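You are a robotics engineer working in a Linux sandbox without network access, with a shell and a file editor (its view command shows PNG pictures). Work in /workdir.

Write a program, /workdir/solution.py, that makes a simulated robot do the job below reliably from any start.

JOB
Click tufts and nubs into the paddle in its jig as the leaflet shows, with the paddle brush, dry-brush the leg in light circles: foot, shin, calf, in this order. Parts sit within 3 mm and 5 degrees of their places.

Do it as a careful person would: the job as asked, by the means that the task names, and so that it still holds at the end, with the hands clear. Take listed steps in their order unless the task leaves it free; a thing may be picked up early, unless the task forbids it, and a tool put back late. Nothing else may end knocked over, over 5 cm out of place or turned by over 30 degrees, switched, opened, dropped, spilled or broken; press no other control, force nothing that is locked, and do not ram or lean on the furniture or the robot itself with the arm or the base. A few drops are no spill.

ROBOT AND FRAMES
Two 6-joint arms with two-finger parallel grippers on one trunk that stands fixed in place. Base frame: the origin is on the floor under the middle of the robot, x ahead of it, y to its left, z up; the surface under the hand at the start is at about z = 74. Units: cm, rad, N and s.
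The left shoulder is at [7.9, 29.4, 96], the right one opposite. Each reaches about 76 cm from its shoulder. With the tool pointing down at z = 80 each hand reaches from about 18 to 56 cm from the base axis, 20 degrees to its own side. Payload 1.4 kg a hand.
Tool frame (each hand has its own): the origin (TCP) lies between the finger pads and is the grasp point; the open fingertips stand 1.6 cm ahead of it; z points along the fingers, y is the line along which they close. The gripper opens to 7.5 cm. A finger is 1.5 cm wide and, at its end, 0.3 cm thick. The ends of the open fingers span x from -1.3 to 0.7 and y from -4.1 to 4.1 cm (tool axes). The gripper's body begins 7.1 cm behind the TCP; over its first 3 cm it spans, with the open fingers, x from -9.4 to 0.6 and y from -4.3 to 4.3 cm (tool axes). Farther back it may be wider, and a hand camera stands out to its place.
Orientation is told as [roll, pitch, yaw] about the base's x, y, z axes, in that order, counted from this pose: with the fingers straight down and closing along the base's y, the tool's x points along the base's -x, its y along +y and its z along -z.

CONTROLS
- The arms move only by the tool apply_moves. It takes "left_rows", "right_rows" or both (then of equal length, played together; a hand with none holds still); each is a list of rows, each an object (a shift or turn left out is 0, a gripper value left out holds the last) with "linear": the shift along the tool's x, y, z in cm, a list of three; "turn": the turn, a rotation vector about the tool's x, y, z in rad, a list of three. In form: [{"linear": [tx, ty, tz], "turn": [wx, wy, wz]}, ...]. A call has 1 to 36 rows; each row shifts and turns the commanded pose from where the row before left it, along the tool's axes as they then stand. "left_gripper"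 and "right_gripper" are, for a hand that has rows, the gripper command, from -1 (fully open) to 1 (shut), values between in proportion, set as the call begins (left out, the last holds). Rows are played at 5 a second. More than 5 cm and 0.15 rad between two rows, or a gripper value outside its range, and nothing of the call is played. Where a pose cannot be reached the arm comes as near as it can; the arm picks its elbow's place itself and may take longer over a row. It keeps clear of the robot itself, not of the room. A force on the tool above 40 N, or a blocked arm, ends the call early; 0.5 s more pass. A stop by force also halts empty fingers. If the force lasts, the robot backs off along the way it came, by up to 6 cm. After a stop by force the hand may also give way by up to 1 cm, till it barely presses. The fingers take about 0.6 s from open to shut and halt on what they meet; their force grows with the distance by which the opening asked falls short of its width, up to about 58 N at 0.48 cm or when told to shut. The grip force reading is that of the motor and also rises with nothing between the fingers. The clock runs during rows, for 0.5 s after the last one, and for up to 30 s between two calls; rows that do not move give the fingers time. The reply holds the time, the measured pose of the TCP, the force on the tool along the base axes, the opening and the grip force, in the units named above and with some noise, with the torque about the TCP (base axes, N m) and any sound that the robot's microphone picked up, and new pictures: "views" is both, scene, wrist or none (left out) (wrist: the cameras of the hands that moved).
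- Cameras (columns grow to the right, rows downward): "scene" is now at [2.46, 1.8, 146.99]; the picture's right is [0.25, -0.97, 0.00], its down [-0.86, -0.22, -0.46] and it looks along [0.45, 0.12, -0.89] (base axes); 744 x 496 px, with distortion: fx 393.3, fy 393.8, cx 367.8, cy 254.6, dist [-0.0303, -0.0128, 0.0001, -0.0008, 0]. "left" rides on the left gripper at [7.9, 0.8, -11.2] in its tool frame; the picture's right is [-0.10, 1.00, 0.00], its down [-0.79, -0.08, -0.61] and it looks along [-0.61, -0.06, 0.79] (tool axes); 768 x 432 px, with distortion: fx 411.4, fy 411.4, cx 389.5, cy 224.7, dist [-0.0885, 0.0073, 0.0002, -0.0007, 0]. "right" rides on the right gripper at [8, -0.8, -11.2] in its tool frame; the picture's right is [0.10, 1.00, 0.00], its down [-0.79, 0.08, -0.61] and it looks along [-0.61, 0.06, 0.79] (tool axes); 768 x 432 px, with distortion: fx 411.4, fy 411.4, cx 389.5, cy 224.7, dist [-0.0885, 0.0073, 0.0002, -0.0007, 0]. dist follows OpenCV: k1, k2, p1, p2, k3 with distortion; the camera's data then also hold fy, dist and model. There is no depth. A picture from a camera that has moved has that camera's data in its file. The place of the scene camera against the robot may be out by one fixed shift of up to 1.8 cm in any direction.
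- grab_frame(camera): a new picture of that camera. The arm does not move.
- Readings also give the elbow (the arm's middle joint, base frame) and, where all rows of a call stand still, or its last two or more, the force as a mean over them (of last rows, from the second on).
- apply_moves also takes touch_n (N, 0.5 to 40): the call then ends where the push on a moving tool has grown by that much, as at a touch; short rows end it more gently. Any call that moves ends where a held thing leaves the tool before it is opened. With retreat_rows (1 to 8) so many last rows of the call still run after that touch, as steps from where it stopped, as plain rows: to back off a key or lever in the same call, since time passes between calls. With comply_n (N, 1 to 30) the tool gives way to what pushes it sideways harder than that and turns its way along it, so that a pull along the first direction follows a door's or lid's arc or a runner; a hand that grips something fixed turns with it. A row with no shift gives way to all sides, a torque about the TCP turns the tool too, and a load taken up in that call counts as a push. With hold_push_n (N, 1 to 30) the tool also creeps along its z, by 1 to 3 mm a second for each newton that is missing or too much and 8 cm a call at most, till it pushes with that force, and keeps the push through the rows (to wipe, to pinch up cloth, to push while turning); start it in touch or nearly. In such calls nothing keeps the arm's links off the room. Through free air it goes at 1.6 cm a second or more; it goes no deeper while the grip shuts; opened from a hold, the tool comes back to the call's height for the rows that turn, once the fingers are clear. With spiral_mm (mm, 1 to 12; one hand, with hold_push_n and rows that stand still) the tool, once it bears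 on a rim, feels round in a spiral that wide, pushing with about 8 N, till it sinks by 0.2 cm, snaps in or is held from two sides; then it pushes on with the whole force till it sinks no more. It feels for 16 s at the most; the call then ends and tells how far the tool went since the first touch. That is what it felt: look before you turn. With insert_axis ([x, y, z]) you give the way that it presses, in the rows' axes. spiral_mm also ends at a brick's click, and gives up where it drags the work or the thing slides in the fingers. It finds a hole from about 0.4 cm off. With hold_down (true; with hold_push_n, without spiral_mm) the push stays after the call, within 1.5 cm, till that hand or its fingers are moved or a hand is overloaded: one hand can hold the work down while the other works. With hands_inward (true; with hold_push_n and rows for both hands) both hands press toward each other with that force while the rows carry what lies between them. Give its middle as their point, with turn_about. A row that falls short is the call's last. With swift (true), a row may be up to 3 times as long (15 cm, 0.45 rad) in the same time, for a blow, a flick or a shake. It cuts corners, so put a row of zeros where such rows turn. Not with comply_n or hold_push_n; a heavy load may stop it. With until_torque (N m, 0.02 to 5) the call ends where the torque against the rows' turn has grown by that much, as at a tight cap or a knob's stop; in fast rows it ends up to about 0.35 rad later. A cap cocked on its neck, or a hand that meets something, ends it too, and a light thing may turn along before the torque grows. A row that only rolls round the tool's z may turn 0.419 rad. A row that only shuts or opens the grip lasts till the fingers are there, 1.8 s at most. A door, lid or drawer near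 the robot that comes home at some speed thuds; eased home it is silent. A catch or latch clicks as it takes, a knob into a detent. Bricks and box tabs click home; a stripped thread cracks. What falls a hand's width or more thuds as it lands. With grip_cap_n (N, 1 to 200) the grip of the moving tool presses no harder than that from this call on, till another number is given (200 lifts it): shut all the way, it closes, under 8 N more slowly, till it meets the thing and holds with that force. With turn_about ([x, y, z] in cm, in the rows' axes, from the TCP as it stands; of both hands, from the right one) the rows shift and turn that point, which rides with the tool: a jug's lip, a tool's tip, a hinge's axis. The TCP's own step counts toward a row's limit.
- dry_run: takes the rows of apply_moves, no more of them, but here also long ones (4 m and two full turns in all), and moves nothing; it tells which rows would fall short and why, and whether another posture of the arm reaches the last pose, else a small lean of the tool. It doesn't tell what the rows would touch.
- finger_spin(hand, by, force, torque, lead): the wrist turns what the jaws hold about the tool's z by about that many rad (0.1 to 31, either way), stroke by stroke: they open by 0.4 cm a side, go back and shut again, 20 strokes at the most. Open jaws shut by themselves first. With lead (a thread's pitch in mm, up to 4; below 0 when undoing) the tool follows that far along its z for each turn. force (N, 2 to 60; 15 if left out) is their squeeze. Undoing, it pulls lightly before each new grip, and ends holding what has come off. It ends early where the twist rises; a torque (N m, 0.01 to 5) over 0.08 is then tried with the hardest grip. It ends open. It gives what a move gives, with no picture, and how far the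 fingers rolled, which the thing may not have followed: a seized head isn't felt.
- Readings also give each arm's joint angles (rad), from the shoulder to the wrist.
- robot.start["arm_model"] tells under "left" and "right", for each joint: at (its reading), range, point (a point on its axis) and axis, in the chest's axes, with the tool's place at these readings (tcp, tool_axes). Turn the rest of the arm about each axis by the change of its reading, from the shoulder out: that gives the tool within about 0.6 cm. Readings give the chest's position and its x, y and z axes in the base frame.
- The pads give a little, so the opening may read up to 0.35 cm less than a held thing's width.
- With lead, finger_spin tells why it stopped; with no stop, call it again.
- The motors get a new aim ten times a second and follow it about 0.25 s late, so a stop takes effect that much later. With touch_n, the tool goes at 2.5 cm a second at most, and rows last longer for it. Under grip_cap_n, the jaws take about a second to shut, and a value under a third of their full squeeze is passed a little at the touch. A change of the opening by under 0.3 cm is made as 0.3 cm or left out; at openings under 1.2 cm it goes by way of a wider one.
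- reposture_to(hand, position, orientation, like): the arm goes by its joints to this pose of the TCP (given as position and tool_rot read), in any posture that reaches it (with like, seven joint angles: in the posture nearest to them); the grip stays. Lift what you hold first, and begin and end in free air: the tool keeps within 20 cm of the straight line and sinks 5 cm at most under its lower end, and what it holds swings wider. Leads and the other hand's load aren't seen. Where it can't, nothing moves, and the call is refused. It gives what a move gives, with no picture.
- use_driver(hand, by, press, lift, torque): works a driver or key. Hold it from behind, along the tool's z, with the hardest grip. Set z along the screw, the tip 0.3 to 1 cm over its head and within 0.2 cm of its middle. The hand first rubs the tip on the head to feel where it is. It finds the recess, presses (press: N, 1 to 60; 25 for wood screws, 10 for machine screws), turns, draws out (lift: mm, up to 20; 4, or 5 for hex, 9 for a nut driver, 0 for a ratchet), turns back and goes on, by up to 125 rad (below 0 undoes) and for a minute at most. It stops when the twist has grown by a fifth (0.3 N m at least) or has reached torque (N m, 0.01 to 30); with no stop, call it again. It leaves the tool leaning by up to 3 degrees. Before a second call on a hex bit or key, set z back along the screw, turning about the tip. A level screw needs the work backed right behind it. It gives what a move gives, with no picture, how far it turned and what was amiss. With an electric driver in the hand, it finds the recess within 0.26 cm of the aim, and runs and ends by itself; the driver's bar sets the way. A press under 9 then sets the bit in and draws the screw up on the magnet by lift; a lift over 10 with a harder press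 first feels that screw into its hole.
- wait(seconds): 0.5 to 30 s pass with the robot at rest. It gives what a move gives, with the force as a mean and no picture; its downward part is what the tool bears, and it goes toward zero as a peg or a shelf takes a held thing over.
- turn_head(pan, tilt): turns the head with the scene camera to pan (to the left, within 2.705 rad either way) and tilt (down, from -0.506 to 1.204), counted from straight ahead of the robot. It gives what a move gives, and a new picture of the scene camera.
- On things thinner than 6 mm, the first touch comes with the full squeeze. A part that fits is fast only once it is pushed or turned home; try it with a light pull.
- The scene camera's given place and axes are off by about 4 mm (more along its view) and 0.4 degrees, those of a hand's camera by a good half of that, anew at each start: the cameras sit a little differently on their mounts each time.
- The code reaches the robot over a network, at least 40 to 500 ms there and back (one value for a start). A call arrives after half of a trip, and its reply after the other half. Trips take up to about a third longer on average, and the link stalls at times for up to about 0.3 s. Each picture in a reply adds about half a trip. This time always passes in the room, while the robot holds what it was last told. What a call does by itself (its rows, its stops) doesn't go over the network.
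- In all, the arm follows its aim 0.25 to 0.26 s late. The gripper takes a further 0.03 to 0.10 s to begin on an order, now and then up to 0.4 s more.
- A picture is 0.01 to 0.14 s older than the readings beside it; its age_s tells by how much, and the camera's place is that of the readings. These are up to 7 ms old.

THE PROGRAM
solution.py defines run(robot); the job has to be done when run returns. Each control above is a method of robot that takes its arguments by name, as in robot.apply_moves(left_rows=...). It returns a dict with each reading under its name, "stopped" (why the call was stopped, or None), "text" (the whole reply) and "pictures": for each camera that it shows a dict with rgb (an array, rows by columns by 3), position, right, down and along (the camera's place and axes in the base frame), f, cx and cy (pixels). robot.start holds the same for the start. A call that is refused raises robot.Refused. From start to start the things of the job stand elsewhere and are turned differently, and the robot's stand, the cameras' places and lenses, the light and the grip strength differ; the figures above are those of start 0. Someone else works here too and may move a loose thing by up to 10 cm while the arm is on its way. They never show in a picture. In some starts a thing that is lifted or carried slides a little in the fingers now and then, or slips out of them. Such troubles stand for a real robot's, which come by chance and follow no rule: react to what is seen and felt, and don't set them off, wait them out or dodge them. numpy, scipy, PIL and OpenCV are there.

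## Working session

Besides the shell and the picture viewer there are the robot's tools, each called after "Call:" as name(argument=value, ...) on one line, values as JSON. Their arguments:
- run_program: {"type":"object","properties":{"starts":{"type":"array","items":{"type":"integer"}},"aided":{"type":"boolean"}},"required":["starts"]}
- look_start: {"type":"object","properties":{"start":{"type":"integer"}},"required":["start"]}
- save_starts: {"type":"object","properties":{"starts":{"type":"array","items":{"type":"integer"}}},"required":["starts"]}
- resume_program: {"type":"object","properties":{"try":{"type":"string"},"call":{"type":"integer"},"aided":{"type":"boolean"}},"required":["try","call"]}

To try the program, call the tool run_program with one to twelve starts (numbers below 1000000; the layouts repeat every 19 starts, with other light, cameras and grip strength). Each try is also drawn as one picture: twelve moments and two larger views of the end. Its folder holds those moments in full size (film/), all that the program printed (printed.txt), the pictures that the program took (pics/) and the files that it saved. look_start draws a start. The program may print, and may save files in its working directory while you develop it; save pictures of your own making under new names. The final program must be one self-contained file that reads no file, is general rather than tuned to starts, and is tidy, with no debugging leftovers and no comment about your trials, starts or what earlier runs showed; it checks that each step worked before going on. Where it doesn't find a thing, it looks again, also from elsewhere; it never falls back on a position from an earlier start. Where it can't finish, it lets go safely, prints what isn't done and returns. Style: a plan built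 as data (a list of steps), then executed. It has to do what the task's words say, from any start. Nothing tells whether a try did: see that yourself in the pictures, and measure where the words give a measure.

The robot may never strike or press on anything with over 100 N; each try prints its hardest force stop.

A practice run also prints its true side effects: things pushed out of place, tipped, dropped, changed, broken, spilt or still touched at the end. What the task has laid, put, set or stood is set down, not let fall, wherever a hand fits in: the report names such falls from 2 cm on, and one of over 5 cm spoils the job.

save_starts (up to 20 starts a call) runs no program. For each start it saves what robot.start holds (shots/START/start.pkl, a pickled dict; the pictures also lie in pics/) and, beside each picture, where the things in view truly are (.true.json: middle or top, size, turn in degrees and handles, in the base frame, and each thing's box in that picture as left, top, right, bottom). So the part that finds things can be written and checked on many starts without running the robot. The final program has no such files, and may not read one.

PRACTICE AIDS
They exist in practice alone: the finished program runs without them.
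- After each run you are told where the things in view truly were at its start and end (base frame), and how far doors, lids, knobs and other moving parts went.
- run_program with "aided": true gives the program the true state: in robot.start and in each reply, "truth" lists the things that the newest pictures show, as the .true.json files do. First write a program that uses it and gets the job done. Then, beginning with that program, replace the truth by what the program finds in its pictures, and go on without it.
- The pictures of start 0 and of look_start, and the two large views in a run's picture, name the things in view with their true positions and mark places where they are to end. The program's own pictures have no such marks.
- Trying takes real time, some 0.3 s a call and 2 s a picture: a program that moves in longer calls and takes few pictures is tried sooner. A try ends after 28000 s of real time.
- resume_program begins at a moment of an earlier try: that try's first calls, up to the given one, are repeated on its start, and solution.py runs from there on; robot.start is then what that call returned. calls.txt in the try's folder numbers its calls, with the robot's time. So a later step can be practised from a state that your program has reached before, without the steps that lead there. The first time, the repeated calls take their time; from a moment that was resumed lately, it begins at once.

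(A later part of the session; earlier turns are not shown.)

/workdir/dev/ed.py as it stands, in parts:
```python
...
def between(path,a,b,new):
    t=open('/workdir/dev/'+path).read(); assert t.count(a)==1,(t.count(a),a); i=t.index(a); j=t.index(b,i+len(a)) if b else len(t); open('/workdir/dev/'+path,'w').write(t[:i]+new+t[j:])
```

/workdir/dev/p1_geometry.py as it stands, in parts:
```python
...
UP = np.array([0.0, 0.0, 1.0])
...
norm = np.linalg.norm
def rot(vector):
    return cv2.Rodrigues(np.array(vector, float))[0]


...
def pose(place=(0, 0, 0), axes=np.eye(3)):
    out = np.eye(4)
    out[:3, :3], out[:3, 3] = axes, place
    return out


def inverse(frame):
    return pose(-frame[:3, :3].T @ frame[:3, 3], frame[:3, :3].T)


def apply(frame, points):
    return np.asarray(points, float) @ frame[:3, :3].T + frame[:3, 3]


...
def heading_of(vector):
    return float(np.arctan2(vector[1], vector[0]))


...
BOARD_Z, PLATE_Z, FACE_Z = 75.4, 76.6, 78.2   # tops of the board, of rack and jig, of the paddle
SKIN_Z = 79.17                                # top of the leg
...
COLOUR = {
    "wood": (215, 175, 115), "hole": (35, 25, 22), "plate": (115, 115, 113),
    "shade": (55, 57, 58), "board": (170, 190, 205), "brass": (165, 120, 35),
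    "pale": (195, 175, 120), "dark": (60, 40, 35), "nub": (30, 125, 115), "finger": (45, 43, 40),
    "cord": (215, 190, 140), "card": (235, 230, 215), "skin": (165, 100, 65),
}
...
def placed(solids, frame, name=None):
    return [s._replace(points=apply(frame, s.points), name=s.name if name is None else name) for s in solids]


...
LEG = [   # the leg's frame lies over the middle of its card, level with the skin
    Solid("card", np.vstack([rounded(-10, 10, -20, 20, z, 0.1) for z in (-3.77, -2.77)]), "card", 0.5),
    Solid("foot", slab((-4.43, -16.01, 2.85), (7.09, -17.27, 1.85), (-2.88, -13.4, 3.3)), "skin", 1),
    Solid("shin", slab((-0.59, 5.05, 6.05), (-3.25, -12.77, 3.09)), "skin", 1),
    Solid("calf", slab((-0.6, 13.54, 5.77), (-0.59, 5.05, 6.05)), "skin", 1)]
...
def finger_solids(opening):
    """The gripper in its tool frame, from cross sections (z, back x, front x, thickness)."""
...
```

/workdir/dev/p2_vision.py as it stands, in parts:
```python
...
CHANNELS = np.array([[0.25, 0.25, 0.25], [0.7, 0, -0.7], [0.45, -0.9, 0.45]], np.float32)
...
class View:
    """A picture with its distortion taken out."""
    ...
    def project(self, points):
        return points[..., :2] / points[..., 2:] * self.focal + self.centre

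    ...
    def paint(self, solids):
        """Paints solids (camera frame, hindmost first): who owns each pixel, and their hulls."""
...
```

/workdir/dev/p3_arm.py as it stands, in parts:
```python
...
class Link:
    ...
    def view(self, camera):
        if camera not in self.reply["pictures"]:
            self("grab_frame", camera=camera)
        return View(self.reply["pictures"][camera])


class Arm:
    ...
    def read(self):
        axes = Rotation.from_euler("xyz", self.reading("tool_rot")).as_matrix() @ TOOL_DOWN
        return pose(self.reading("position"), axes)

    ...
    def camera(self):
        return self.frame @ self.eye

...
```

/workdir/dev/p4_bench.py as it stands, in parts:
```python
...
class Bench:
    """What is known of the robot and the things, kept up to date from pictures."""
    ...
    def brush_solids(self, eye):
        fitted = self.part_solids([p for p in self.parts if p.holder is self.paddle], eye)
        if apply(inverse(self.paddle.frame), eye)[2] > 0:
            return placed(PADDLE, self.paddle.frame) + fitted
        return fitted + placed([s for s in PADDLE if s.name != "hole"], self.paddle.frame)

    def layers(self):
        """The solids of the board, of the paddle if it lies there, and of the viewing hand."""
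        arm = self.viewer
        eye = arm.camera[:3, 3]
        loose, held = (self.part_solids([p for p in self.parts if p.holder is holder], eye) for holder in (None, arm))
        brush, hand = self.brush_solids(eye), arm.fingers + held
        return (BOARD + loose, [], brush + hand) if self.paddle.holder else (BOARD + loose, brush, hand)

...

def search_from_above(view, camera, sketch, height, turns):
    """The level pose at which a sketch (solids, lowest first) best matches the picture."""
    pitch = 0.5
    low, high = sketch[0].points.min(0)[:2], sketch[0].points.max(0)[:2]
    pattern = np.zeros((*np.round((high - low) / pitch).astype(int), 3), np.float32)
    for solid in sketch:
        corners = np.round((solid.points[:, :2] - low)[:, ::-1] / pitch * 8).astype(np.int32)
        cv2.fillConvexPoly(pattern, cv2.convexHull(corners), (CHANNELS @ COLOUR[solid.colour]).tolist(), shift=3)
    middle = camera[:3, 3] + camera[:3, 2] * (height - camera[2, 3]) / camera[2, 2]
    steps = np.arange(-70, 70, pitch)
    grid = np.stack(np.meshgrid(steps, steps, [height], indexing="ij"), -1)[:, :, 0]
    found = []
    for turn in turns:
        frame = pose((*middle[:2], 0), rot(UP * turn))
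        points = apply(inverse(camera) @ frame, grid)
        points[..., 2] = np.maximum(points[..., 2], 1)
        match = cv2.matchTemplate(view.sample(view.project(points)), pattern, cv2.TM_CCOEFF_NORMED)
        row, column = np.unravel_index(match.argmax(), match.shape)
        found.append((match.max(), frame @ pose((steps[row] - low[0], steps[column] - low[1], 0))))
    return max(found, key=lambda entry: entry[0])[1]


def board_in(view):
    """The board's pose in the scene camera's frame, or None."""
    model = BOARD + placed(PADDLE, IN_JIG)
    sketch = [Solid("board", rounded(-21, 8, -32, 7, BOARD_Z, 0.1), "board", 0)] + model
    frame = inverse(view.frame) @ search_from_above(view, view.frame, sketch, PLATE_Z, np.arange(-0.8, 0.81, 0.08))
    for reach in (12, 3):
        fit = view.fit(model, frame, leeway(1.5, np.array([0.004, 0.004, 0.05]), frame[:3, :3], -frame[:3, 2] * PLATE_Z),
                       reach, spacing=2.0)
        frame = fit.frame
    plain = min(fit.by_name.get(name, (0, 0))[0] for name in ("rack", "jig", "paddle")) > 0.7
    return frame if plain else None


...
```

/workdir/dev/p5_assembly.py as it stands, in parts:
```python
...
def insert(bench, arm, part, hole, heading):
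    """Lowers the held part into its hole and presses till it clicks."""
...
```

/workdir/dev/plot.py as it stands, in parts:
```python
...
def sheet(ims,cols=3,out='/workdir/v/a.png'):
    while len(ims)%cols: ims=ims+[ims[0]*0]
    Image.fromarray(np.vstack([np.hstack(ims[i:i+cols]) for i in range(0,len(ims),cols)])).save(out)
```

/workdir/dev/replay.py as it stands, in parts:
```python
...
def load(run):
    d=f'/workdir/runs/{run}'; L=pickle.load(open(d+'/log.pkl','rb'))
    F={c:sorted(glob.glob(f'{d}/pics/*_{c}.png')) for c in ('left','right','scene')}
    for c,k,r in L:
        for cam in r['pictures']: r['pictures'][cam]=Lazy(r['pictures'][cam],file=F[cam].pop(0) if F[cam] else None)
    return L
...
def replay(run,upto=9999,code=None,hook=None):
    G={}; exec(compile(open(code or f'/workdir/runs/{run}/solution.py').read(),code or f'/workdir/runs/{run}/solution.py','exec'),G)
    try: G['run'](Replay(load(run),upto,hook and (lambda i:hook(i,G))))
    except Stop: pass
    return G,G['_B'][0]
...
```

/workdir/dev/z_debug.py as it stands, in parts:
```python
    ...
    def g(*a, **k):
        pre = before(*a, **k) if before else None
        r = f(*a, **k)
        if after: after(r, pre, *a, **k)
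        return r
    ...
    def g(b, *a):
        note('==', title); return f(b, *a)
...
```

```bash
cd /workdir && cat dev/p5_assembly.py dev/p6_brush.py dev/p7_leg.py dev/p9_plan.py dev/z_debug.py dev/r0.py dev/e7.py dev/t10.py
```

```text
# ---------------------------------------------------------------- clicking the parts in

CARRY_Z = 83.3    # a carried part's foot clears the fitted tufts at this height


def grip_on(kind, heading, tilt, depth=1.0, beyond=0.0):
    """The tool's pose in the frame of an upright part, with the fingertips so deep below its top
    and so far beyond its axis."""
    axes = tool_axes(heading, tilt)
    return pose(UP * (HEIGHT[kind] - depth) - axes @ (FINGERTIP + (beyond, 0, 0)), axes)


def least_tilt(arm, place):
    """The hand leans outward the more, the farther it has to reach."""
    for tilt in np.arange(0.28, 0.8, 0.03):
        goal = pose(place) @ grip_on("pale", arm.bearing(place), tilt)
        if arm.reaches(raised(goal, 3)):
            return tilt
    return 9.0


def finger_room(tool, opening, parts):
    """The least gap between the fingers and some upright parts."""
    shares = np.linspace(0, 1, 12)[:, None, None]
    room = 9.0
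    for solid in finger_solids(opening)[:3:2]:
        lower, upper = solid.points[:4], solid.points[4:]
        rungs = (lower + shares * (upper - lower))[:, None]
        points = apply(tool, rungs[..., :2, :] + shares * (rungs[..., 2:, :] - rungs[..., :2, :])).reshape(-1, 3)
        for part in parts:
            local = apply(inverse(part.frame), points)
            room = min(room, np.maximum(norm(local[:, :2], axis=1) - WIDTH[part.kind] / 2,
                                        local[:, 2] - HEIGHT[part.kind]).min())
    return room


def seat(bench, hole):
    """The pose of a part that is home in a hole."""
    return bench.paddle.frame @ pose((*HOLES[hole], -PEG))


def choose_part(bench, kind, hole):
    """The part, arm and tilt for a hole, such that the hands need lean little for the whole kind."""
    parts = [p for p in bench.parts if p.kind == kind and p.holder is None]
    holes = [h for k, h in LEAFLET if k == kind and h not in bench.filled]
    at_parts, at_holes = (np.array([[least_tilt(arm, frame[:3, 3]) for arm in bench.arms] for frame in frames])
                          for frames in ([p.frame for p in parts], [seat(bench, h) for h in holes]))
    tilts = np.maximum(at_holes[:, None], at_parts)
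    costs = tilts + [0.06 * (arm is not (bench.viewer or bench.left)) for arm in bench.arms]
    row = holes.index(hole)
    column = dict(zip(*linear_sum_assignment(costs.min(2) ** 6)))[row]
    side = costs[row, column].argmin()
    if tilts[row, column, side] > 1:
        raise Failed("the part is out of reach")
    return parts[column], bench.arms[side], tilts[row, column, side]


def way_in(bench, arm, kind, hole, tilt):
    """The heading and the grip that leave the fingers most room between the fitted parts."""
    home = pose(seat(bench, hole)[:3, 3])
    near = [part for part in bench.filled.values() if norm(part.frame[:3, 3] - home[:3, 3]) < 3.5]
    options = []
    for aside in np.arange(-0.75, 0.76, 0.125):
        heading = arm.bearing(home[:3, 3]) + aside
        if aside == 0 or arm.reaches(raised(home @ grip_on(kind, heading, tilt), 2)):
            for depth, beyond in product((1.0, 1.2) if kind == "nub" else (0.8, 1.0), (-0.35, -0.15, 0.1, 0.3)):
                room = finger_room(home @ grip_on(kind, heading, tilt, depth, beyond), WIDTH[kind] + 0.2, near)
                merit = min(room, 0.5) + 0.3 * depth - 0.2 * abs(aside) - 0.2 * abs(beyond - 0.1)
                options.append((merit, heading, (tilt, depth, beyond)))
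    return max(options)[1:]


def must_look(bench, arm):
    if not bench.look(arm):
        arm.rise(2).play(views="wrist")
        if not bench.look(arm):
            raise Failed("the hand camera doesn't find the board")


def survey(bench, side):
    """Looks at the rack from above, to learn how far an arm's readings are off."""
    arm = getattr(bench, side)
    park(bench, bench.other(arm))
    place = np.array([-7, -10 if arm is bench.left else -24, PLATE_Z + 7])
    above = pose(place) @ grip_on("pale", arm.bearing(place), least_tilt(arm, place))
    for height in (5, 1):
        arm.to(raised(above, height), 0.8).pause().play(views="wrist")
        must_look(bench, arm)


def pick(bench, arm, part, heading, grip):
    """Takes an upright part out of its socket."""
    goal = pose(part.frame[:3, 3]) @ grip_on(part.kind, heading, *grip)
    above = raised(goal, CARRY_Z - part.frame[2, 3])
    if bench.viewer is not arm:
        park(bench, bench.other(arm))
        arm.to(above).pause().play(views="wrist")
        must_look(bench, arm)
    arm.to(above, 0.8).to(raised(goal, 2.3), 0.3).pause().play(3.6, views="wrist")
    must_look(bench, arm)
    if bench.fit_part(part, level(0.1, 0), 3).support < 0.3:
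        raise Failed("the part is not in its socket")
    for attempt in range(4):
        arm.nudge(goal).play(views="wrist")
        must_look(bench, arm)
        if norm(arm.miss(goal) @ goal[:3, :3] * (1, 0.7, 0.8)) < 0.16 + 0.04 * attempt:
            break
    arm.pause(2).play(0, views="wrist")
    must_look(bench, arm)
    fit = bench.fit_part(part, (np.array([0.06, 0.06, 0.01]), np.array([0.03, 0.03, 0])), 3)
    if abs(arm.opening + 0.2 - WIDTH[part.kind]) > 0.35:
        raise Failed("the fingers missed the part")
    part.put(fit.frame, arm)
    arm.rise(1, 0.12).rise(CARRY_Z - fit.frame[2, 3] - 0.5).pause()


def check_held(bench, part):
    """Looks whether the part has slid in the fingers."""
    arm = part.holder
    if arm.opening < 0.8:
        raise Failed("the part slipped out")
    lever = part.frame[:3, 3] - apply(arm.frame, FINGERTIP - (0, 0, 0.5))
    sight = part.frame[:3, 3] - arm.camera[:3, 3]
    across = arm.frame[:3, 1]
    upward = np.cross(sight, across) / norm(sight)
    axes = np.array([upward, across, np.cross(upward, across)]).T
    fit = bench.fit_part(part, (np.array([0.1, 0.05, 0.005]), np.array([0.02, 0.005, 0.02]), axes, lever), 9)
    if fit.support > 0.5:
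        part.put(fit.frame, arm)


def over_hole(bench, part, hole, heading, height):
    """The tool pose that holds the part upright with its foot so high above its seat."""
    axis = part.offset[:3, 2]
    axes = tool_axes(heading, np.arctan2(-axis[0], -axis[2]))
    axes = rot(np.cross(axes @ axis, UP)) @ axes
    return pose(seat(bench, hole)[:3, 3] + UP * height - axes @ part.offset[:3, 3], axes)


def insert(bench, arm, part, hole, heading):
    """Lowers the held part into its hole and presses till it clicks."""
    def goal(height):
        return over_hole(bench, part, hole, heading, height)

    def play(**options):
        """Returns where the part's foot then is, from its seat."""
        arm.play(views="wrist", **options)
        must_look(bench, arm)
        check_held(bench, part)
        return -arm.miss(goal(0), part.offset[:3, 3])

    def lower(height, pace=0.15):
        arm.nudge(goal(height), part.offset[:3, 3], pace)
        return play()

    clicks = bench.link.clicks
    arm.to(goal(CARRY_Z - FACE_Z + PEG), 0.8).pause().to(goal(3.4), 0.25).pause()
    play()
    for _ in range(3):
        lower(1.7)
        for attempt, height in enumerate((1.25, 1.15, 1.1, 1.05, 1.05, 1.05)):
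            if norm(lower(height)[:2]) < 0.08 + 0.015 * attempt:
                break
        if lower(-0.2, 0.07)[2] < PEG - 0.25:
            break
        arm.pause(4)
        if play(hold_push_n=16, spiral_mm=4, insert_axis=(-arm.frame[2, :3]).tolist())[2] < PEG - 0.25:
            break
    else:
        raise Failed("the peg doesn't find its hole")
    for _ in range(3):
        at_rest = arm.read
        for force, wiggle in ((14, 0), (5, 3), (4, 5)):
            if bench.link.clicks == clicks:
                arm.press(-UP * np.clip(30 - arm.push, 0, force), 0.08)
                for way in np.array([(1, 0, 0), (-2, 0, 0), (1, 1, 0), (0, -2, 0), (0, 1, 0)])[:5 * wiggle]:
                    arm.press(wiggle * way, 0.3)
                arm.pause()
                play()
        arm.queue(at_rest, 0.3).play()
        arm.play(WIDTH[part.kind] + 0.3)
        if bench.link.clicks > clicks:
            break
        arm.pause(2).play(0)
    part.put(seat(bench, hole), bench.paddle)
    arm.rise(1.5, 0.15).rise(4).pause().play(views="wrist")
    must_look(bench, arm)
    return bench.link.clicks > clicks


def click_in(bench, kind, hole):
    part, arm, tilt = choose_part(bench, kind, hole)
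    heading, grip = way_in(bench, arm, kind, hole, tilt)
    pick(bench, arm, part, arm.bearing(part.frame[:3, 3]), grip)
    if not insert(bench, arm, part, hole, heading):
        print("NO CLICK")
    bench.filled[hole] = part


# ---------------------------------------------------------------- handling the brush

HANDLE_Z = -0.8                       # the handle's middle, from the paddle's face
LEAN = 0.2                            # the left hand's lean on the handle
ROUND_HANDLE = 6.2                    # the opening with which a hand comes to the handle


def rolled(angle):
    """A roll of the brush about its handle."""
    return pose(UP * HANDLE_Z) @ pose(axes=rot([angle, 0, 0])) @ pose(-UP * HANDLE_Z)


# Tool poses in the paddle's frame, and the opening that each grip reads.
Grip = namedtuple("Grip", "tool width")
FACE_GRIP = Grip(pose((-12.0, 0, HANDLE_Z + 0.1), tool_axes(0, LEAN)), 2.34)
BACK_GRIP = Grip(rolled(np.pi) @ pose((-9.5, 0, HANDLE_Z), tool_axes(0, LEAN)), 2.34)
END_GRIP = Grip(rolled(np.pi / 2) @ pose((-17.6, 0, HANDLE_Z - 0.6), tool_axes(0, np.pi / 2)), 1.5)


def meeting_place(bench):
    """The brush's pose, bristles up, at which the hands pass it to each other."""
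    shoulder = bench.right.base @ pose(bench.right.pivots[0] * (1, 1, 0), rot(UP * 0.9))
    return shoulder @ pose((70, 0, 90 - shoulder[2, 3]), rot([0, 0.3, 0])) @ rolled(-0.25)


def carry(bench, frame, pace=0.6):
    """Queues a move of the held brush to a pose."""
    return bench.paddle.holder.to(frame @ inverse(bench.paddle.offset), pace)


def find_brush(bench, arm, reaches=(45, 9)):
    """Corrects from a hand's picture where the held brush is."""
    bench.view, bench.viewer = bench.link.view(arm.side), arm
    brush = bench.paddle
    solids = bench.brush_solids(arm.camera[:3, 3])
    hands = bench.other(arm).fingers + arm.fingers
    middle = start = brush.frame @ pose((-10, 0, HANDLE_Z))
    for reach in reaches:
        fit = bench.fit(placed(solids, middle @ inverse(start)), middle, (0.5, 0.03), reach, front=hands, backdrop="plate")
        middle = fit.frame
    if fit.support > 0.5:
        brush.put(middle @ inverse(start) @ brush.frame, brush.holder)
    return fit.support > 0.5


def close_on_handle(bench, arm, grip):
    """Grips the handle; then the hand that held it before lets go."""
    brush, giver = bench.paddle, bench.paddle.holder
    arm.pause(2).play(0)
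    if abs(arm.opening - grip.width) > 0.35:
        raise Failed(f"the {arm.side} hand missed the handle")
    brush.put(brush.frame, arm)
    if giver:
        giver.play(ROUND_HANDLE)


def take_brush(bench):
    arm, brush = bench.left, bench.paddle
    park(bench, bench.right)
    for height, pace in ((8, 0.8), (3, 0.4)):
        arm.to(raised(brush.frame @ FACE_GRIP.tool, height), pace).pause().play(ROUND_HANDLE, views="wrist")
        must_look(bench, arm)
    arm.nudge(brush.frame @ FACE_GRIP.tool).play(views="wrist")
    must_look(bench, arm)
    close_on_handle(bench, arm, FACE_GRIP)
    arm.rise(2, 0.15).rise(3).pause().play(views="wrist")
    bench.look(arm)
    find_brush(bench, arm, (12, 6))


def turn_over(bench, grip):
    """The right hand takes the handle's end and rolls it half round for the left to grip anew."""
    left, right, brush = bench.left, bench.right, bench.paddle
    place = meeting_place(bench)
    along, across, above = place[:3, :3].T
    rolls = [place @ rolled(angle) for angle in (0, -np.pi / 2, -np.pi)][::1 if grip is BACK_GRIP else -1]
    left.rise(5)
    carry(bench, rolls[0]).pause().play()
    end = brush.frame @ END_GRIP.tool
    right.to(pose(-25 * across - 8 * along + 4 * UP) @ rolls[1] @ END_GRIP.tool)
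    right.to(pose(-8 * across - 6 * along) @ end).to(pose(-5.5 * along) @ end, 0.4).pause().play(ROUND_HANDLE, views="both")
    right.nudge(end, pace=0.3).play(views="both")
    close_on_handle(bench, right, END_GRIP)
    left.shift(7 * above).play(views="wrist")
    carry(bench, rolls[1], 0.8)
    carry(bench, rolls[2], 0.8).pause().play()
    left.to(pose(4.5 * above) @ brush.frame @ grip.tool, 0.4).pause()
    for _ in range(4):
        left.play(views="wrist")
        if not find_brush(bench, left):
            raise Failed("the brush is not to be seen in the right hand")
        if norm(left.miss(brush.frame @ grip.tool)) < 0.3:
            break
        left.nudge(brush.frame @ grip.tool, pace=0.3)
    close_on_handle(bench, left, grip)
    right.shift(-6 * along).shift(-10 * across, 0.8).play()


# ---------------------------------------------------------------- brushing the leg

BRISTLES = np.array([0.5, 0, HEIGHT["pale"] - PEG])    # the middle of their ends, in the paddle's frame


def fit_leg(bench, leg, reaches):
    """Corrects where the leg lies, and how the hand stands above it, from the newest picture."""
    arm = bench.viewer
    tool, shown = arm.frame, pose()
    for reach in reaches:
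        fit = bench.fit(placed(LEG, shown @ leg), tool, (1, 0.04), reach, front=bench.layers()[2], spacing=6.0)
        shown = fit.frame @ inverse(tool) @ shown
    if fit.support > 0.55:
        seen = shown @ leg
        bench.leg = pose((*seen[:2, 3], SKIN_Z), rot(UP * heading_of(seen[:3, 0])))
        arm.correct(bench.leg @ inverse(seen) @ tool)
    return fit.support > 0.55


def look_at_leg(bench):
    arm = bench.left
    bench.view, bench.viewer = bench.link.view(arm.side), arm
    if bench.leg is not None and fit_leg(bench, bench.leg, (24, 6)):
        return True
    guess = search_from_above(bench.view, arm.camera, LEG, SKIN_Z - 1.5, np.arange(-0.7, 0.71, 0.07))
    return fit_leg(bench, raised(guess, SKIN_Z), (45, 15, 6))


def brushing(bench, point, heading, height):
    """The brush's pose with its bristles level and so high above a point of the leg."""
    axes = rot(UP * heading) @ rot([np.pi, 0, 0])
    return pose(apply(bench.leg, point) + UP * height - axes @ BRISTLES, axes)


def find_leg(bench):
    for lookout in ((-3, 26, 93), (-9, 20, 95), (-3, 35, 94)):
        carry(bench, pose(lookout, rot([np.pi, 0, 0]))).pause().play(views="wrist")
        if look_at_leg(bench):
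            return
    raise Failed("the leg is not to be seen")


# ---------------------------------------------------------------- the plan

PLAN = (
    [("find the board", find_board, ())]
    + [(f"check the {side} hand against the board", survey, (side,)) for side in ("right", "left")]
    + [(f"click a {kind} part into the {hole} hole", click_in, (kind, hole)) for kind, hole in LEAFLET]
)


def run(robot):
    bench = Bench(robot)
    for index, (title, step, arguments) in enumerate(PLAN):
        try:
            step(bench, *arguments)
        except Failed as trouble:
            print(f"Could not {title}: {trouble}.")
            print("Not done: " + "; ".join(entry[0] for entry in PLAN[index:]) + ".")
            return
    print("Done.")


# ======== DEV ONLY
import pickle, traceback, time, io, sys
np.set_printoptions(precision=2, suppress=True, linewidth=200, formatter={'float': lambda x: '%.2f' % x})
_LOG = []; _OUT = []; _B = []
def note(*a): _OUT.append(' '.join(str(round(x, 2)) if isinstance(x, float) else str(x) for x in a))
def _wrap(owner, name, after=None, before=None):
    d = globals() if owner is None else None
    if d is not None and name not in d: return
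    f = d[name] if d is not None else getattr(owner, name)
    def g(*a, **k):
        pre = before(*a, **k) if before else None
        r = f(*a, **k)
        if after: after(r, pre, *a, **k)
        return r
    if d is not None: d[name] = g
    else: setattr(owner, name, g)
def _strip(r):
    return {**r, 'pictures': {c: {k: v for k, v in p.items() if k != 'rgb'} for c, p in r['pictures'].items()}}
_N = [0]
def _call(r, pre, link, control, **k):
    _LOG.append((control, k, _strip(r))); _N[0] += len(r['pictures'])
    sides = [s for s in ('left', 'right') if s + '_rows' in k]
    extra = [l for l in r['text'].split('\n') if not l.startswith(('left_', 'right_', 'chest', 'head', 'clock', 'left joints', 'right joints')) and l not in ('done', 'taken', 'moved')]
    note('  #%d p%d t%.1f' % (len(_LOG) - 1, _N[0], r['clock']), control if not sides else '', *['%s%d open %.2f F%s' % (s[0].upper(), len(k[s + '_rows']), r[s + '_opening'], r[s + '_ft_force']) for s in sides], ' | '.join(extra)[:300])
_wrap(Link, '__call__', _call)
_wrap(Arm, 'correct', before=lambda a, seen: note('      fix', apply(seen, FINGERTIP) - apply(a.frame, FINGERTIP), np.degrees(gap(a.frame, seen)[3:]), 'tip', apply(seen, FINGERTIP), 'sup', _S[0]))
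_S = [0]
def _fit(r, pre, *a, **k): _S[0] = r.support
_wrap(View, 'fit', _fit)
_wrap(Arm, 'miss', lambda r, pre, a, *x: 'miss' in _OUT[-1] or note('      miss', r))
_wrap(Bench, 'look', lambda r, pre, b, a: r or note('      LOOK FAILED', _S[0]))
_wrap(Bench, '__init__', lambda r, pre, b, robot: _B.append(b))
_wrap(Bench, 'fit_part', lambda r, pre, b, p, *x: note('      part', p.kind, r.support, gap(p.frame, r.frame) * [1, 1, 1, 57, 57, 57], 'paddle', gap(IN_JIG, b.paddle.frame)[[0, 1, 5]] * [1, 1, 57]))
_wrap(None, 'pick', before=lambda b, a, p, *x: note('PICK', a.side, p.kind, p.frame[:3, 3], np.hstack(x)))
_wrap(None, 'insert', lambda r, *a: note('INSERTED', r), before=lambda b, a, p, *x: note('INSERT', *x))
def _step(title, f):
    def g(b, *a):
        note('==', title); return f(b, *a)
    return g
_run = run
def run(robot):
    global PLAN
    PLAN = [(t, _step(t, f), a) for t, f, a in PLAN]
    _LOG.append(('start', {}, _strip(robot.start))); _N[0] = 2
    try: _run(robot)
    except Exception:
        note(traceback.format_exc()); print(traceback.format_exc()[-600:])
    finally:
        if type(robot).__name__ != 'Replay':
            pickle.dump(_LOG, open('log.pkl', 'wb')); open('notes.txt', 'w').write('\n'.join(_OUT) + '\n')

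def tr(b):
    for t in b.link.reply.get('truth',[]):
        if t['name']=='paddle brush': note('      TRUTH',t['centre'],t['yaw'],t['tilt'],'mine',apply(inverse(b.left.base)@b.paddle.frame,(-7.0,0,-.8)),'z',float(apply(b.paddle.frame,(-7.0,0,-.8))[2])); break
def assume(b):
    b.parts=[Thing(k,pose()) for k,h in LEAFLET]
    for p,(k,h) in zip(b.parts,LEAFLET): p.put(seat(b,h),b.paddle); b.filled[h]=p

def hgt(b): return float(apply(b.paddle.frame,BRISTLES)[2]-SKIN_Z)
def st(b,**o):
    L=b.left; L.play(views='wrist',**o); pre=hgt(b); ok=look_at_leg(b)
    T=[t['foot_top_z'][0] for t in b.link.reply.get('truth',[]) if 'tuft' in t['name']]
    note('      H',ok,pre,hgt(b),'at',apply(inverse(b.leg)@b.paddle.frame,BRISTLES)[:2],'lag',apply(L.read@b.paddle.offset,BRISTLES)-apply(L.command@b.paddle.offset,BRISTLES),'tilt',b.paddle.frame[2,:2]*57.3,'T',b.link.reply['left_torque'],(min(T),max(T)) if T else '')
def hover(b,name,head):
    L=b.left
    carry(b,brushing(b,PATCHES[name],head,4)).pause(); st(b); tr(b)
    for h in (1.5,0.8): L.nudge(brushing(b,np.add(PATCHES[name],(2.8,0,0)),head,h)@inverse(b.paddle.offset),apply(b.paddle.offset,BRISTLES)); st(b)
    tr(b)
def arc(b,a0,n):
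    A=a0+np.arange(n+1)*np.pi/12
    for d in np.diff(2.8*np.c_[np.cos(A),np.sin(A),A*0],axis=0): b.left.shift(d,1)
def away(b):
    b.left.rise(5); carry(b,pose((-9,26,92),rot([np.pi,0,0]))).pause().play(views='both'); look_at_leg(b); tr(b)
def exp(b):
    L=b.left; tr(b); b.link('turn_head',pan=0.6,tilt=1.0)
    hover(b,'foot',0)
    note('AIR')
    for k in range(8): arc(b,k*np.pi/4,3); st(b)
    note('DOWN')
    for k in range(7): L.rise(-0.25).pause(2); st(b)
    L.rise(0.3)
    note('CIRCLE')
    for k in range(8): arc(b,k*np.pi/4,3); st(b)
    arc(b,0,48); st(b); away(b)
    hover(b,'shin',0); L.rise(-0.7); st(b)
    for k in range(6): arc(b,k*np.pi*1.25,15); st(b,hold_push_n=2)
    away(b)
    hover(b,'calf',0); L.rise(-1.2); st(b)
    for k in range(2): arc(b,0,24); st(b)
    away(b)
PLAN=PLAN[:1]+[('assume',assume,())]+PLAN[1:3]+[('take',take_brush,()),('turn',turn_over,(BACK_GRIP,)),('leg',find_leg,()),('exp',exp,())]
import sys; sys.path.insert(0,'/workdir/dev'); from replay import *
exec(open('dev/dbg.py').read())
V={i:(View(p),c) for i,(p,c,_,t) in pickle.load(open('dev/legviews.pkl','rb')).items()}
G,b=replay('010_start0',42); V[42]=(b.view,b.left.camera)
for i,(v,c) in V.items():
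    g=search_from_above(v,c,LEG,SKIN_Z-1.5,np.arange(-.7,.71,.07)); print(i,g[:2,3],round(heading_of(g[:3,0]),2),end='; ')
```

```bash
cd /workdir && cat dev/replay.py dev/build.sh && ls tries 2>/dev/null | head; ls
```

```text
"""load(run) -> log with pictures; replay(run, upto) -> (namespace, bench) state just after call #upto was processed (old code of that run)."""
import pickle, glob, json, numpy as np, sys, time
from PIL import Image
class Lazy(dict):
    def __missing__(s,k):
        if k!='rgb': raise KeyError(k)
        return np.array(Image.open(s['file']).convert('RGB'))
def load(run):
    d=f'/workdir/runs/{run}'; L=pickle.load(open(d+'/log.pkl','rb'))
    F={c:sorted(glob.glob(f'{d}/pics/*_{c}.png')) for c in ('left','right','scene')}
    for c,k,r in L:
        for cam in r['pictures']: r['pictures'][cam]=Lazy(r['pictures'][cam],file=F[cam].pop(0) if F[cam] else None)
    return L
class Stop(BaseException): pass
class Replay:
    class Refused(Exception): pass
    def __init__(s,L,upto,hook=None): s.L,s.i,s.upto,s.start,s.hook=L,0,upto,L[0][2],hook
    def __getattr__(s,n):
        def f(**k):
            if s.hook: s.hook(s.i)
            if s.i>=min(s.upto,len(s.L)-1): raise Stop
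            s.i+=1; return s.L[s.i][2]
        return f
def replay(run,upto=9999,code=None,hook=None):
    G={}; exec(compile(open(code or f'/workdir/runs/{run}/solution.py').read(),code or f'/workdir/runs/{run}/solution.py','exec'),G)
    try: G['run'](Replay(load(run),upto,hook and (lambda i:hook(i,G))))
    except Stop: pass
    return G,G['_B'][0]
def draw(G,b,solids=None,s=2,crop=(140,0,640,300)):
    import cv2
    v=b.view; scene=G['placed'](solids or sum(b.layers(),[]),G['inverse'](b.viewer.camera))
    o=v.outline(scene,4,'board'); t,c=v.edges(o,2)
    im=cv2.resize(v.rgb,None,fx=s,fy=s,interpolation=cv2.INTER_CUBIC)
    for p,q,k in zip(o.pixels,t,c):
        cv2.circle(im,tuple(np.round((p+.5)*s-.5).astype(int).tolist()),1,(0,255,0) if k and np.linalg.norm(p-q)<1.5 else (255,0,0),-1)
    return im[int(crop[1]*s):int(crop[3]*s),int(crop[0]*s):int(crop[2]*s)][::-1,::-1]
def sheet(ims,cols=2,out='/workdir/v/a.png'):
    while len(ims)%cols: ims=ims+[ims[0]*0]
    Image.fromarray(np.vstack([np.hstack(ims[i:i+cols]) for i in range(0,len(ims),cols)])).save(out)
if __name__=='__main__':   # replay.py cols scale crop|full run:call,call ...
    cols,sc=int(sys.argv[1]),float(sys.argv[2]); crop=(0,0,768,432) if sys.argv[3]=='full' else tuple(map(int,sys.argv[3].split(','))); ims=[]
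    for a in sys.argv[4:]:
        run,c=a.split(':'); c=list(map(int,c.split(',')))
        replay(run,max(c),hook=lambda i,G: i in c and ims.append(draw(G,G['_B'][0],None,sc,crop)))
    sheet(ims,cols)
#!/bin/bash
# build.sh [extra dev files...]  -> solution.py ; "final" for no debug tail
cd /workdir
cat dev/p[0-9]_*.py > solution.py
if [ "$1" != final ]; then cat dev/z_debug.py "$@" >> solution.py; fi
python3 -c "exec(open('solution.py').read())" && wc -l solution.py
mkdir -p old; cp solution.py old/sol_$(date +%H%M%S).py
dev
old
pics
runs
shots
solution.py
start0
v
```

View /workdir/start0/pics/000_scene.png

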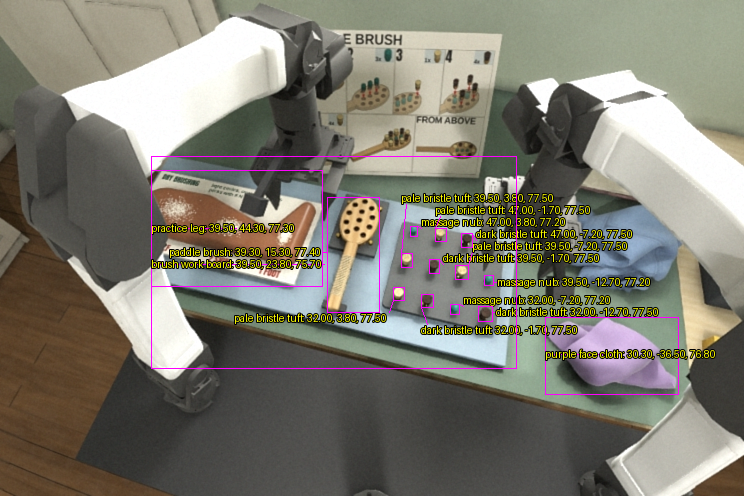

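```bash
cd /workdir && cat dev/ed.py && cat dev/dbg.py && cat > dev/t11.py <<'E'
import sys; sys.path.insert(0,'/workdir/dev'); from replay import *
exec(open('dev/dbg.py').read())
V={i:(View(p),c) for i,(p,c,_,t) in pickle.load(open('dev/legviews.pkl','rb')).items()}
G,b=replay('010_start0',42); V[42]=(b.view,b.left.camera)
print(list(V))
sheet([cv2.resize(v.rgb[::-1,::-1],None,fx=.5,fy=.5) for v,c in V.values()],3)
E
python3 dev/t11.py
```

```text
def sub(path,old,new):
    t=open('/workdir/dev/'+path).read(); assert t.count(old)==1,(t.count(old),old[:60]); open('/workdir/dev/'+path,'w').write(t.replace(old,new))
def between(path,a,b,new):
    t=open('/workdir/dev/'+path).read(); assert t.count(a)==1,(t.count(a),a); i=t.index(a); j=t.index(b,i+len(a)) if b else len(t); open('/workdir/dev/'+path,'w').write(t[:i]+new+t[j:])
import pickle, json, sys, glob, time
from PIL import Image
for f in sorted(glob.glob('/workdir/dev/p[0-9]_*.py')): exec(compile(open(f).read(),f,'exec'))
np.set_printoptions(precision=2,suppress=True,linewidth=170,formatter={'float':lambda x:'%5.2f'%x})
def overlay(view,scene,s=2,backdrop='board',crop=None):
    o=view.outline(scene,4,backdrop); t,c=view.edges(o,2)
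    im=cv2.resize(view.rgb,None,fx=s,fy=s,interpolation=cv2.INTER_CUBIC)
    for p,q,k in zip(o.pixels,t,c):
        cv2.circle(im,tuple(np.round((p+.5)*s-.5).astype(int).tolist()),1,(0,255,0) if k and norm(p-q)<1.5 else (255,0,0),-1)
    if crop: im=im[crop[1]*s:crop[3]*s,crop[0]*s:crop[2]*s]
    return im[::-1,::-1]
def readpose(r,side): return pose(r[side+'_position'],Rotation.from_euler('xyz',r[side+'_tool_rot']).as_matrix()@TOOL_DOWN)
KINDS=['pale','dark','nub','dark','pale','dark','pale','nub','nub','pale','dark','pale']
def truth0(s,name='paddle brush'):
    return [t for c in ('left','scene') for t in json.load(open(f'/workdir/shots/{s%19}/pics/000_{c}.true.json'))['things'] if t['name']==name][0]
[9, 10, 11, 12, 13, 14, 15, 16, 17, 18, 42]
```

View /workdir/v/a.png

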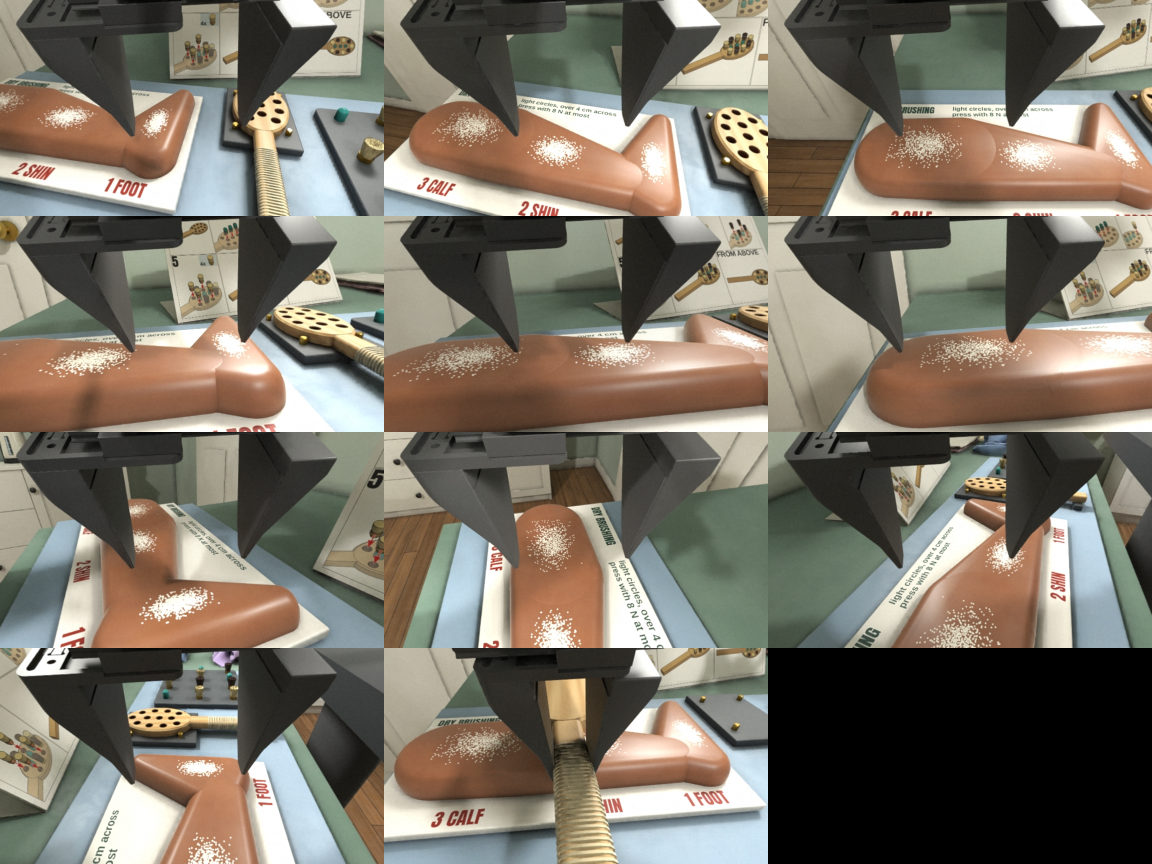

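```bash
cd /workdir && cat > dev/t12.py <<'E'
import sys; sys.path.insert(0,'/workdir/dev'); from replay import *
exec(open('dev/dbg.py').read())
G,b=replay('010_start0',42)
def tryfit(bench,leg,reaches):
    arm = bench.viewer
    tool, shown = arm.frame, pose()
    for reach in reaches:
        fit = Bench.fit(bench,placed(LEG, shown @ leg), tool, (1, 0.04), reach, front=Bench.layers(bench)[2], spacing=6.0)
        shown = fit.frame @ inverse(tool) @ shown
    return fit.support, shown@leg
def tryfit2(bench,leg,reaches):
    for reach in reaches:
        fit = Bench.fit(bench,placed(LEG, leg), leg, (np.array([2,2,.3]), np.array([.01,.01,.1])), reach, front=Bench.layers(bench)[2], spacing=6.0)
        leg=fit.frame
    return fit.support, leg
b.view=View(b.link.reply['pictures']['left']); b.viewer=b.left; b.brush_solids=lambda e:Bench.brush_solids(b,e)
for f in (tryfit,tryfit2):
  for dx in (-6,-3,0,3,6):
    row=''
    for dy in (-6,-3,0,3,6):
        for t in (-.25,0,.25):
            t0=time.time(); s,l=f(b,pose((-6.9+dx,29+dy,SKIN_Z),rot(UP*t)),(90,30,9,6))
            e=norm(l[:2,3]-(-6.9,29)); row+='%.2f%s '%(s,'*' if e<1.5 else ' ')
        row+='| '
    print(row)
  print(time.time()-t0)
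E
python3 dev/t12.py
```

```text
0.26  0.39  0.21  | 0.26  0.29  0.23  | 0.28  0.28  0.31  | 0.20  0.30  0.31  | 0.15  0.27  0.31  | 
0.13  0.33  0.15  | 0.27  0.40  0.21  | 0.26  0.88* 0.23  | 0.27  0.30  0.26  | 0.13  0.53* 0.25  | 
0.14  0.88* 0.17  | 0.26* 0.88* 0.22  | 0.24  0.88* 0.23  | 0.27  0.87* 0.21* | 0.23  0.59  0.18  | 
0.17  0.58  0.15  | 0.12  0.57  0.32  | 0.19  0.58  0.34  | 0.20  0.58  0.32  | 0.18  0.56  0.34  | 
0.22  0.46  0.20  | 0.18  0.50  0.38  | 0.19  0.50  0.35  | 0.18  0.54  0.36  | 0.20  0.48  0.35  | 
0.0811924934387207
0.26  0.29  0.13  | 0.24  0.30  0.19  | 0.22  0.32  0.19  | 0.17  0.32  0.19  | 0.12  0.30  0.18  | 
0.13  0.33  0.16  | 0.28  0.40  0.15  | 0.28  0.88* 0.15  | 0.27  0.29  0.21  | 0.10  0.89* 0.19  | 
0.11  0.88* 0.18  | 0.27  0.88* 0.21  | 0.28  0.88* 0.21  | 0.24  0.87* 0.15  | 0.23  0.58  0.17  | 
0.18  0.57  0.15  | 0.11  0.50  0.33  | 0.18  0.51  0.33  | 0.20  0.51  0.33  | 0.16  0.55  0.32  | 
0.16  0.45  0.19  | 0.13  0.47  0.36  | 0.17  0.48  0.36  | 0.19  0.55  0.30  | 0.14  0.41  0.36  | 
0.0876929759979248
```

```bash
cd /workdir && python3 - <<'E'
import sys; sys.path.insert(0,'dev'); from ed import *
between('p4_bench.py','def search_from_above','def board_in','''def search_from_above(view, camera, sketch, middle, span, hands=()):
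    """The level pose near a middle at which a sketch (solids, lowest first) best matches the picture."""
    pitch = 0.5
    low, high = sketch[0].points.min(0)[:2], sketch[0].points.max(0)[:2]
    pattern = np.zeros((*np.round((high - low) / pitch).astype(int), 3), np.float32)
    for solid in sketch:
        corners = np.round((solid.points[:, :2] - low)[:, ::-1] / pitch * 8).astype(np.int32)
        cv2.fillConvexPoly(pattern, cv2.convexHull(corners), (CHANNELS @ COLOUR[solid.colour]).tolist(), shift=3)
    blank = pattern.mean((0, 1))
    free = view.paint(placed(hands, inverse(camera)))[0] == len(hands)
    colours = np.where(free[..., None], view.colours, blank)
    steps = np.arange(-span, span, pitch)
    grid = np.stack(np.meshgrid(steps, steps, [middle[2]], indexing="ij"), -1)[:, :, 0]
    found = []
    for turn in np.arange(-0.8, 0.81, 0.05):
        frame = pose((*middle[:2], 0), rot(UP * turn))
        points = apply(inverse(camera) @ frame, grid)
        points[..., 2] = np.maximum(points[..., 2], 1)
        from_above = cv2.remap(colours, view.project(points).astype(np.float32), None, cv2.INTER_LINEAR,
                               borderValue=blank.tolist())
        match = cv2.matchTemplate(from_above, pattern, cv2.TM_CCOEFF_NORMED)
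        row, column = np.unravel_index(match.argmax(), match.shape)
        found.append((match.max(), frame @ pose((steps[row] - low[0], steps[column] - low[1], 0))))
    return max(found, key=lambda entry: entry[0])[1]


''')
sub('p4_bench.py','''    frame = inverse(view.frame) @ search_from_above(view, view.frame, sketch, PLATE_Z, np.arange(-0.8, 0.81, 0.08))
''','''    frame = inverse(view.frame) @ search_from_above(view, view.frame, sketch, PLATE_Z, 70)
''')
sub('p4_bench.py','def search_from_above(view, camera, sketch, middle, span, hands=()):\n    """The level pose near a middle at which','def search_from_above(view, camera, sketch, height, span, hands=()):\n    """The level pose at which')
sub('p4_bench.py','''    steps = np.arange(-span, span, pitch)
    grid = np.stack(np.meshgrid(steps, steps, [middle[2]], indexing''','''    middle = camera[:3, 3] + camera[:3, 2] * (height - camera[2, 3]) / camera[2, 2]
    steps = np.arange(-span, span, pitch)
    grid = np.stack(np.meshgrid(steps, steps, [height], indexing''')
E
cat > dev/t10.py <<'E'
import sys; sys.path.insert(0,'/workdir/dev'); from replay import *
exec(open('dev/dbg.py').read())
G,b=replay('010_start0',42)
V={i:(View(p),c,placed(finger_solids(7.5),c@inverse(b.left.eye))) for i,(p,c,_,t) in pickle.load(open('dev/legviews.pkl','rb')).items()}
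V[42]=(View(b.link.reply['pictures']['left']),b.left.camera,b.layers()[2])
for i,(v,c,h) in V.items():
    t=time.time(); g=search_from_above(v,c,LEG,SKIN_Z-1.5,40,h); print(i,g[:2,3],round(heading_of(g[:3,0]),2),round(time.time()-t,2))
E
python3 dev/t10.py
```

```text
9 [-6.81 29.05] -0.05 0.17
10 [-6.90 29.63] 0.0 0.16
11 [-7.20 28.96] 0.0 0.17
12 [-13.53 17.93] -0.65 0.17
13 [-8.01 32.36] -0.3 0.19
14 [0.71 5.59] 0.75 0.17
15 [-6.95 29.92] 0.0 0.17
16 [-7.22 28.65] 0.0 0.18
17 [-6.45 30.31] 0.0 0.18
18 [-7.39 28.46] 0.05 0.18
42 [-15.25 32.73] -0.8 0.18
```

```bash
cd /workdir && cat > dev/t13.py <<'E'
exec(open('dev/t10.py').read().split('for i,(v,c,h)')[0])
ims=[]
for i in (11,13,42):
    view,camera,hands=V[i]; height=SKIN_Z-1.5; pitch=.25
    free = view.paint(placed(hands, inverse(camera)))[0] == len(hands)
    col=np.where(free[...,None],view.rgb,0).astype(np.uint8)
    middle = camera[:3, 3] + camera[:3, 2] * (height - camera[2, 3]) / camera[2, 2]; print(camera[:3,3],middle)
    steps=np.arange(-40,40,pitch); grid = np.stack(np.meshgrid(steps, steps, [height], indexing="ij"), -1)[:, :, 0]
    P=apply(inverse(camera)@pose((*middle[:2],0)),grid); P[...,2]=np.maximum(P[...,2],1)
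    ims.append(cv2.remap(col,view.project(P).astype(np.float32),None,cv2.INTER_LINEAR)[::-1,::-1])
sheet(ims,3)
E
python3 dev/t13.py
```

```text
[-23.32 34.05 102.04] [2.30 34.96 77.67]
[-24.76 29.98 88.05] [7.57 28.59 77.67]
[-26.62 29.63 94.37] [-7.90 28.03 77.67]
```

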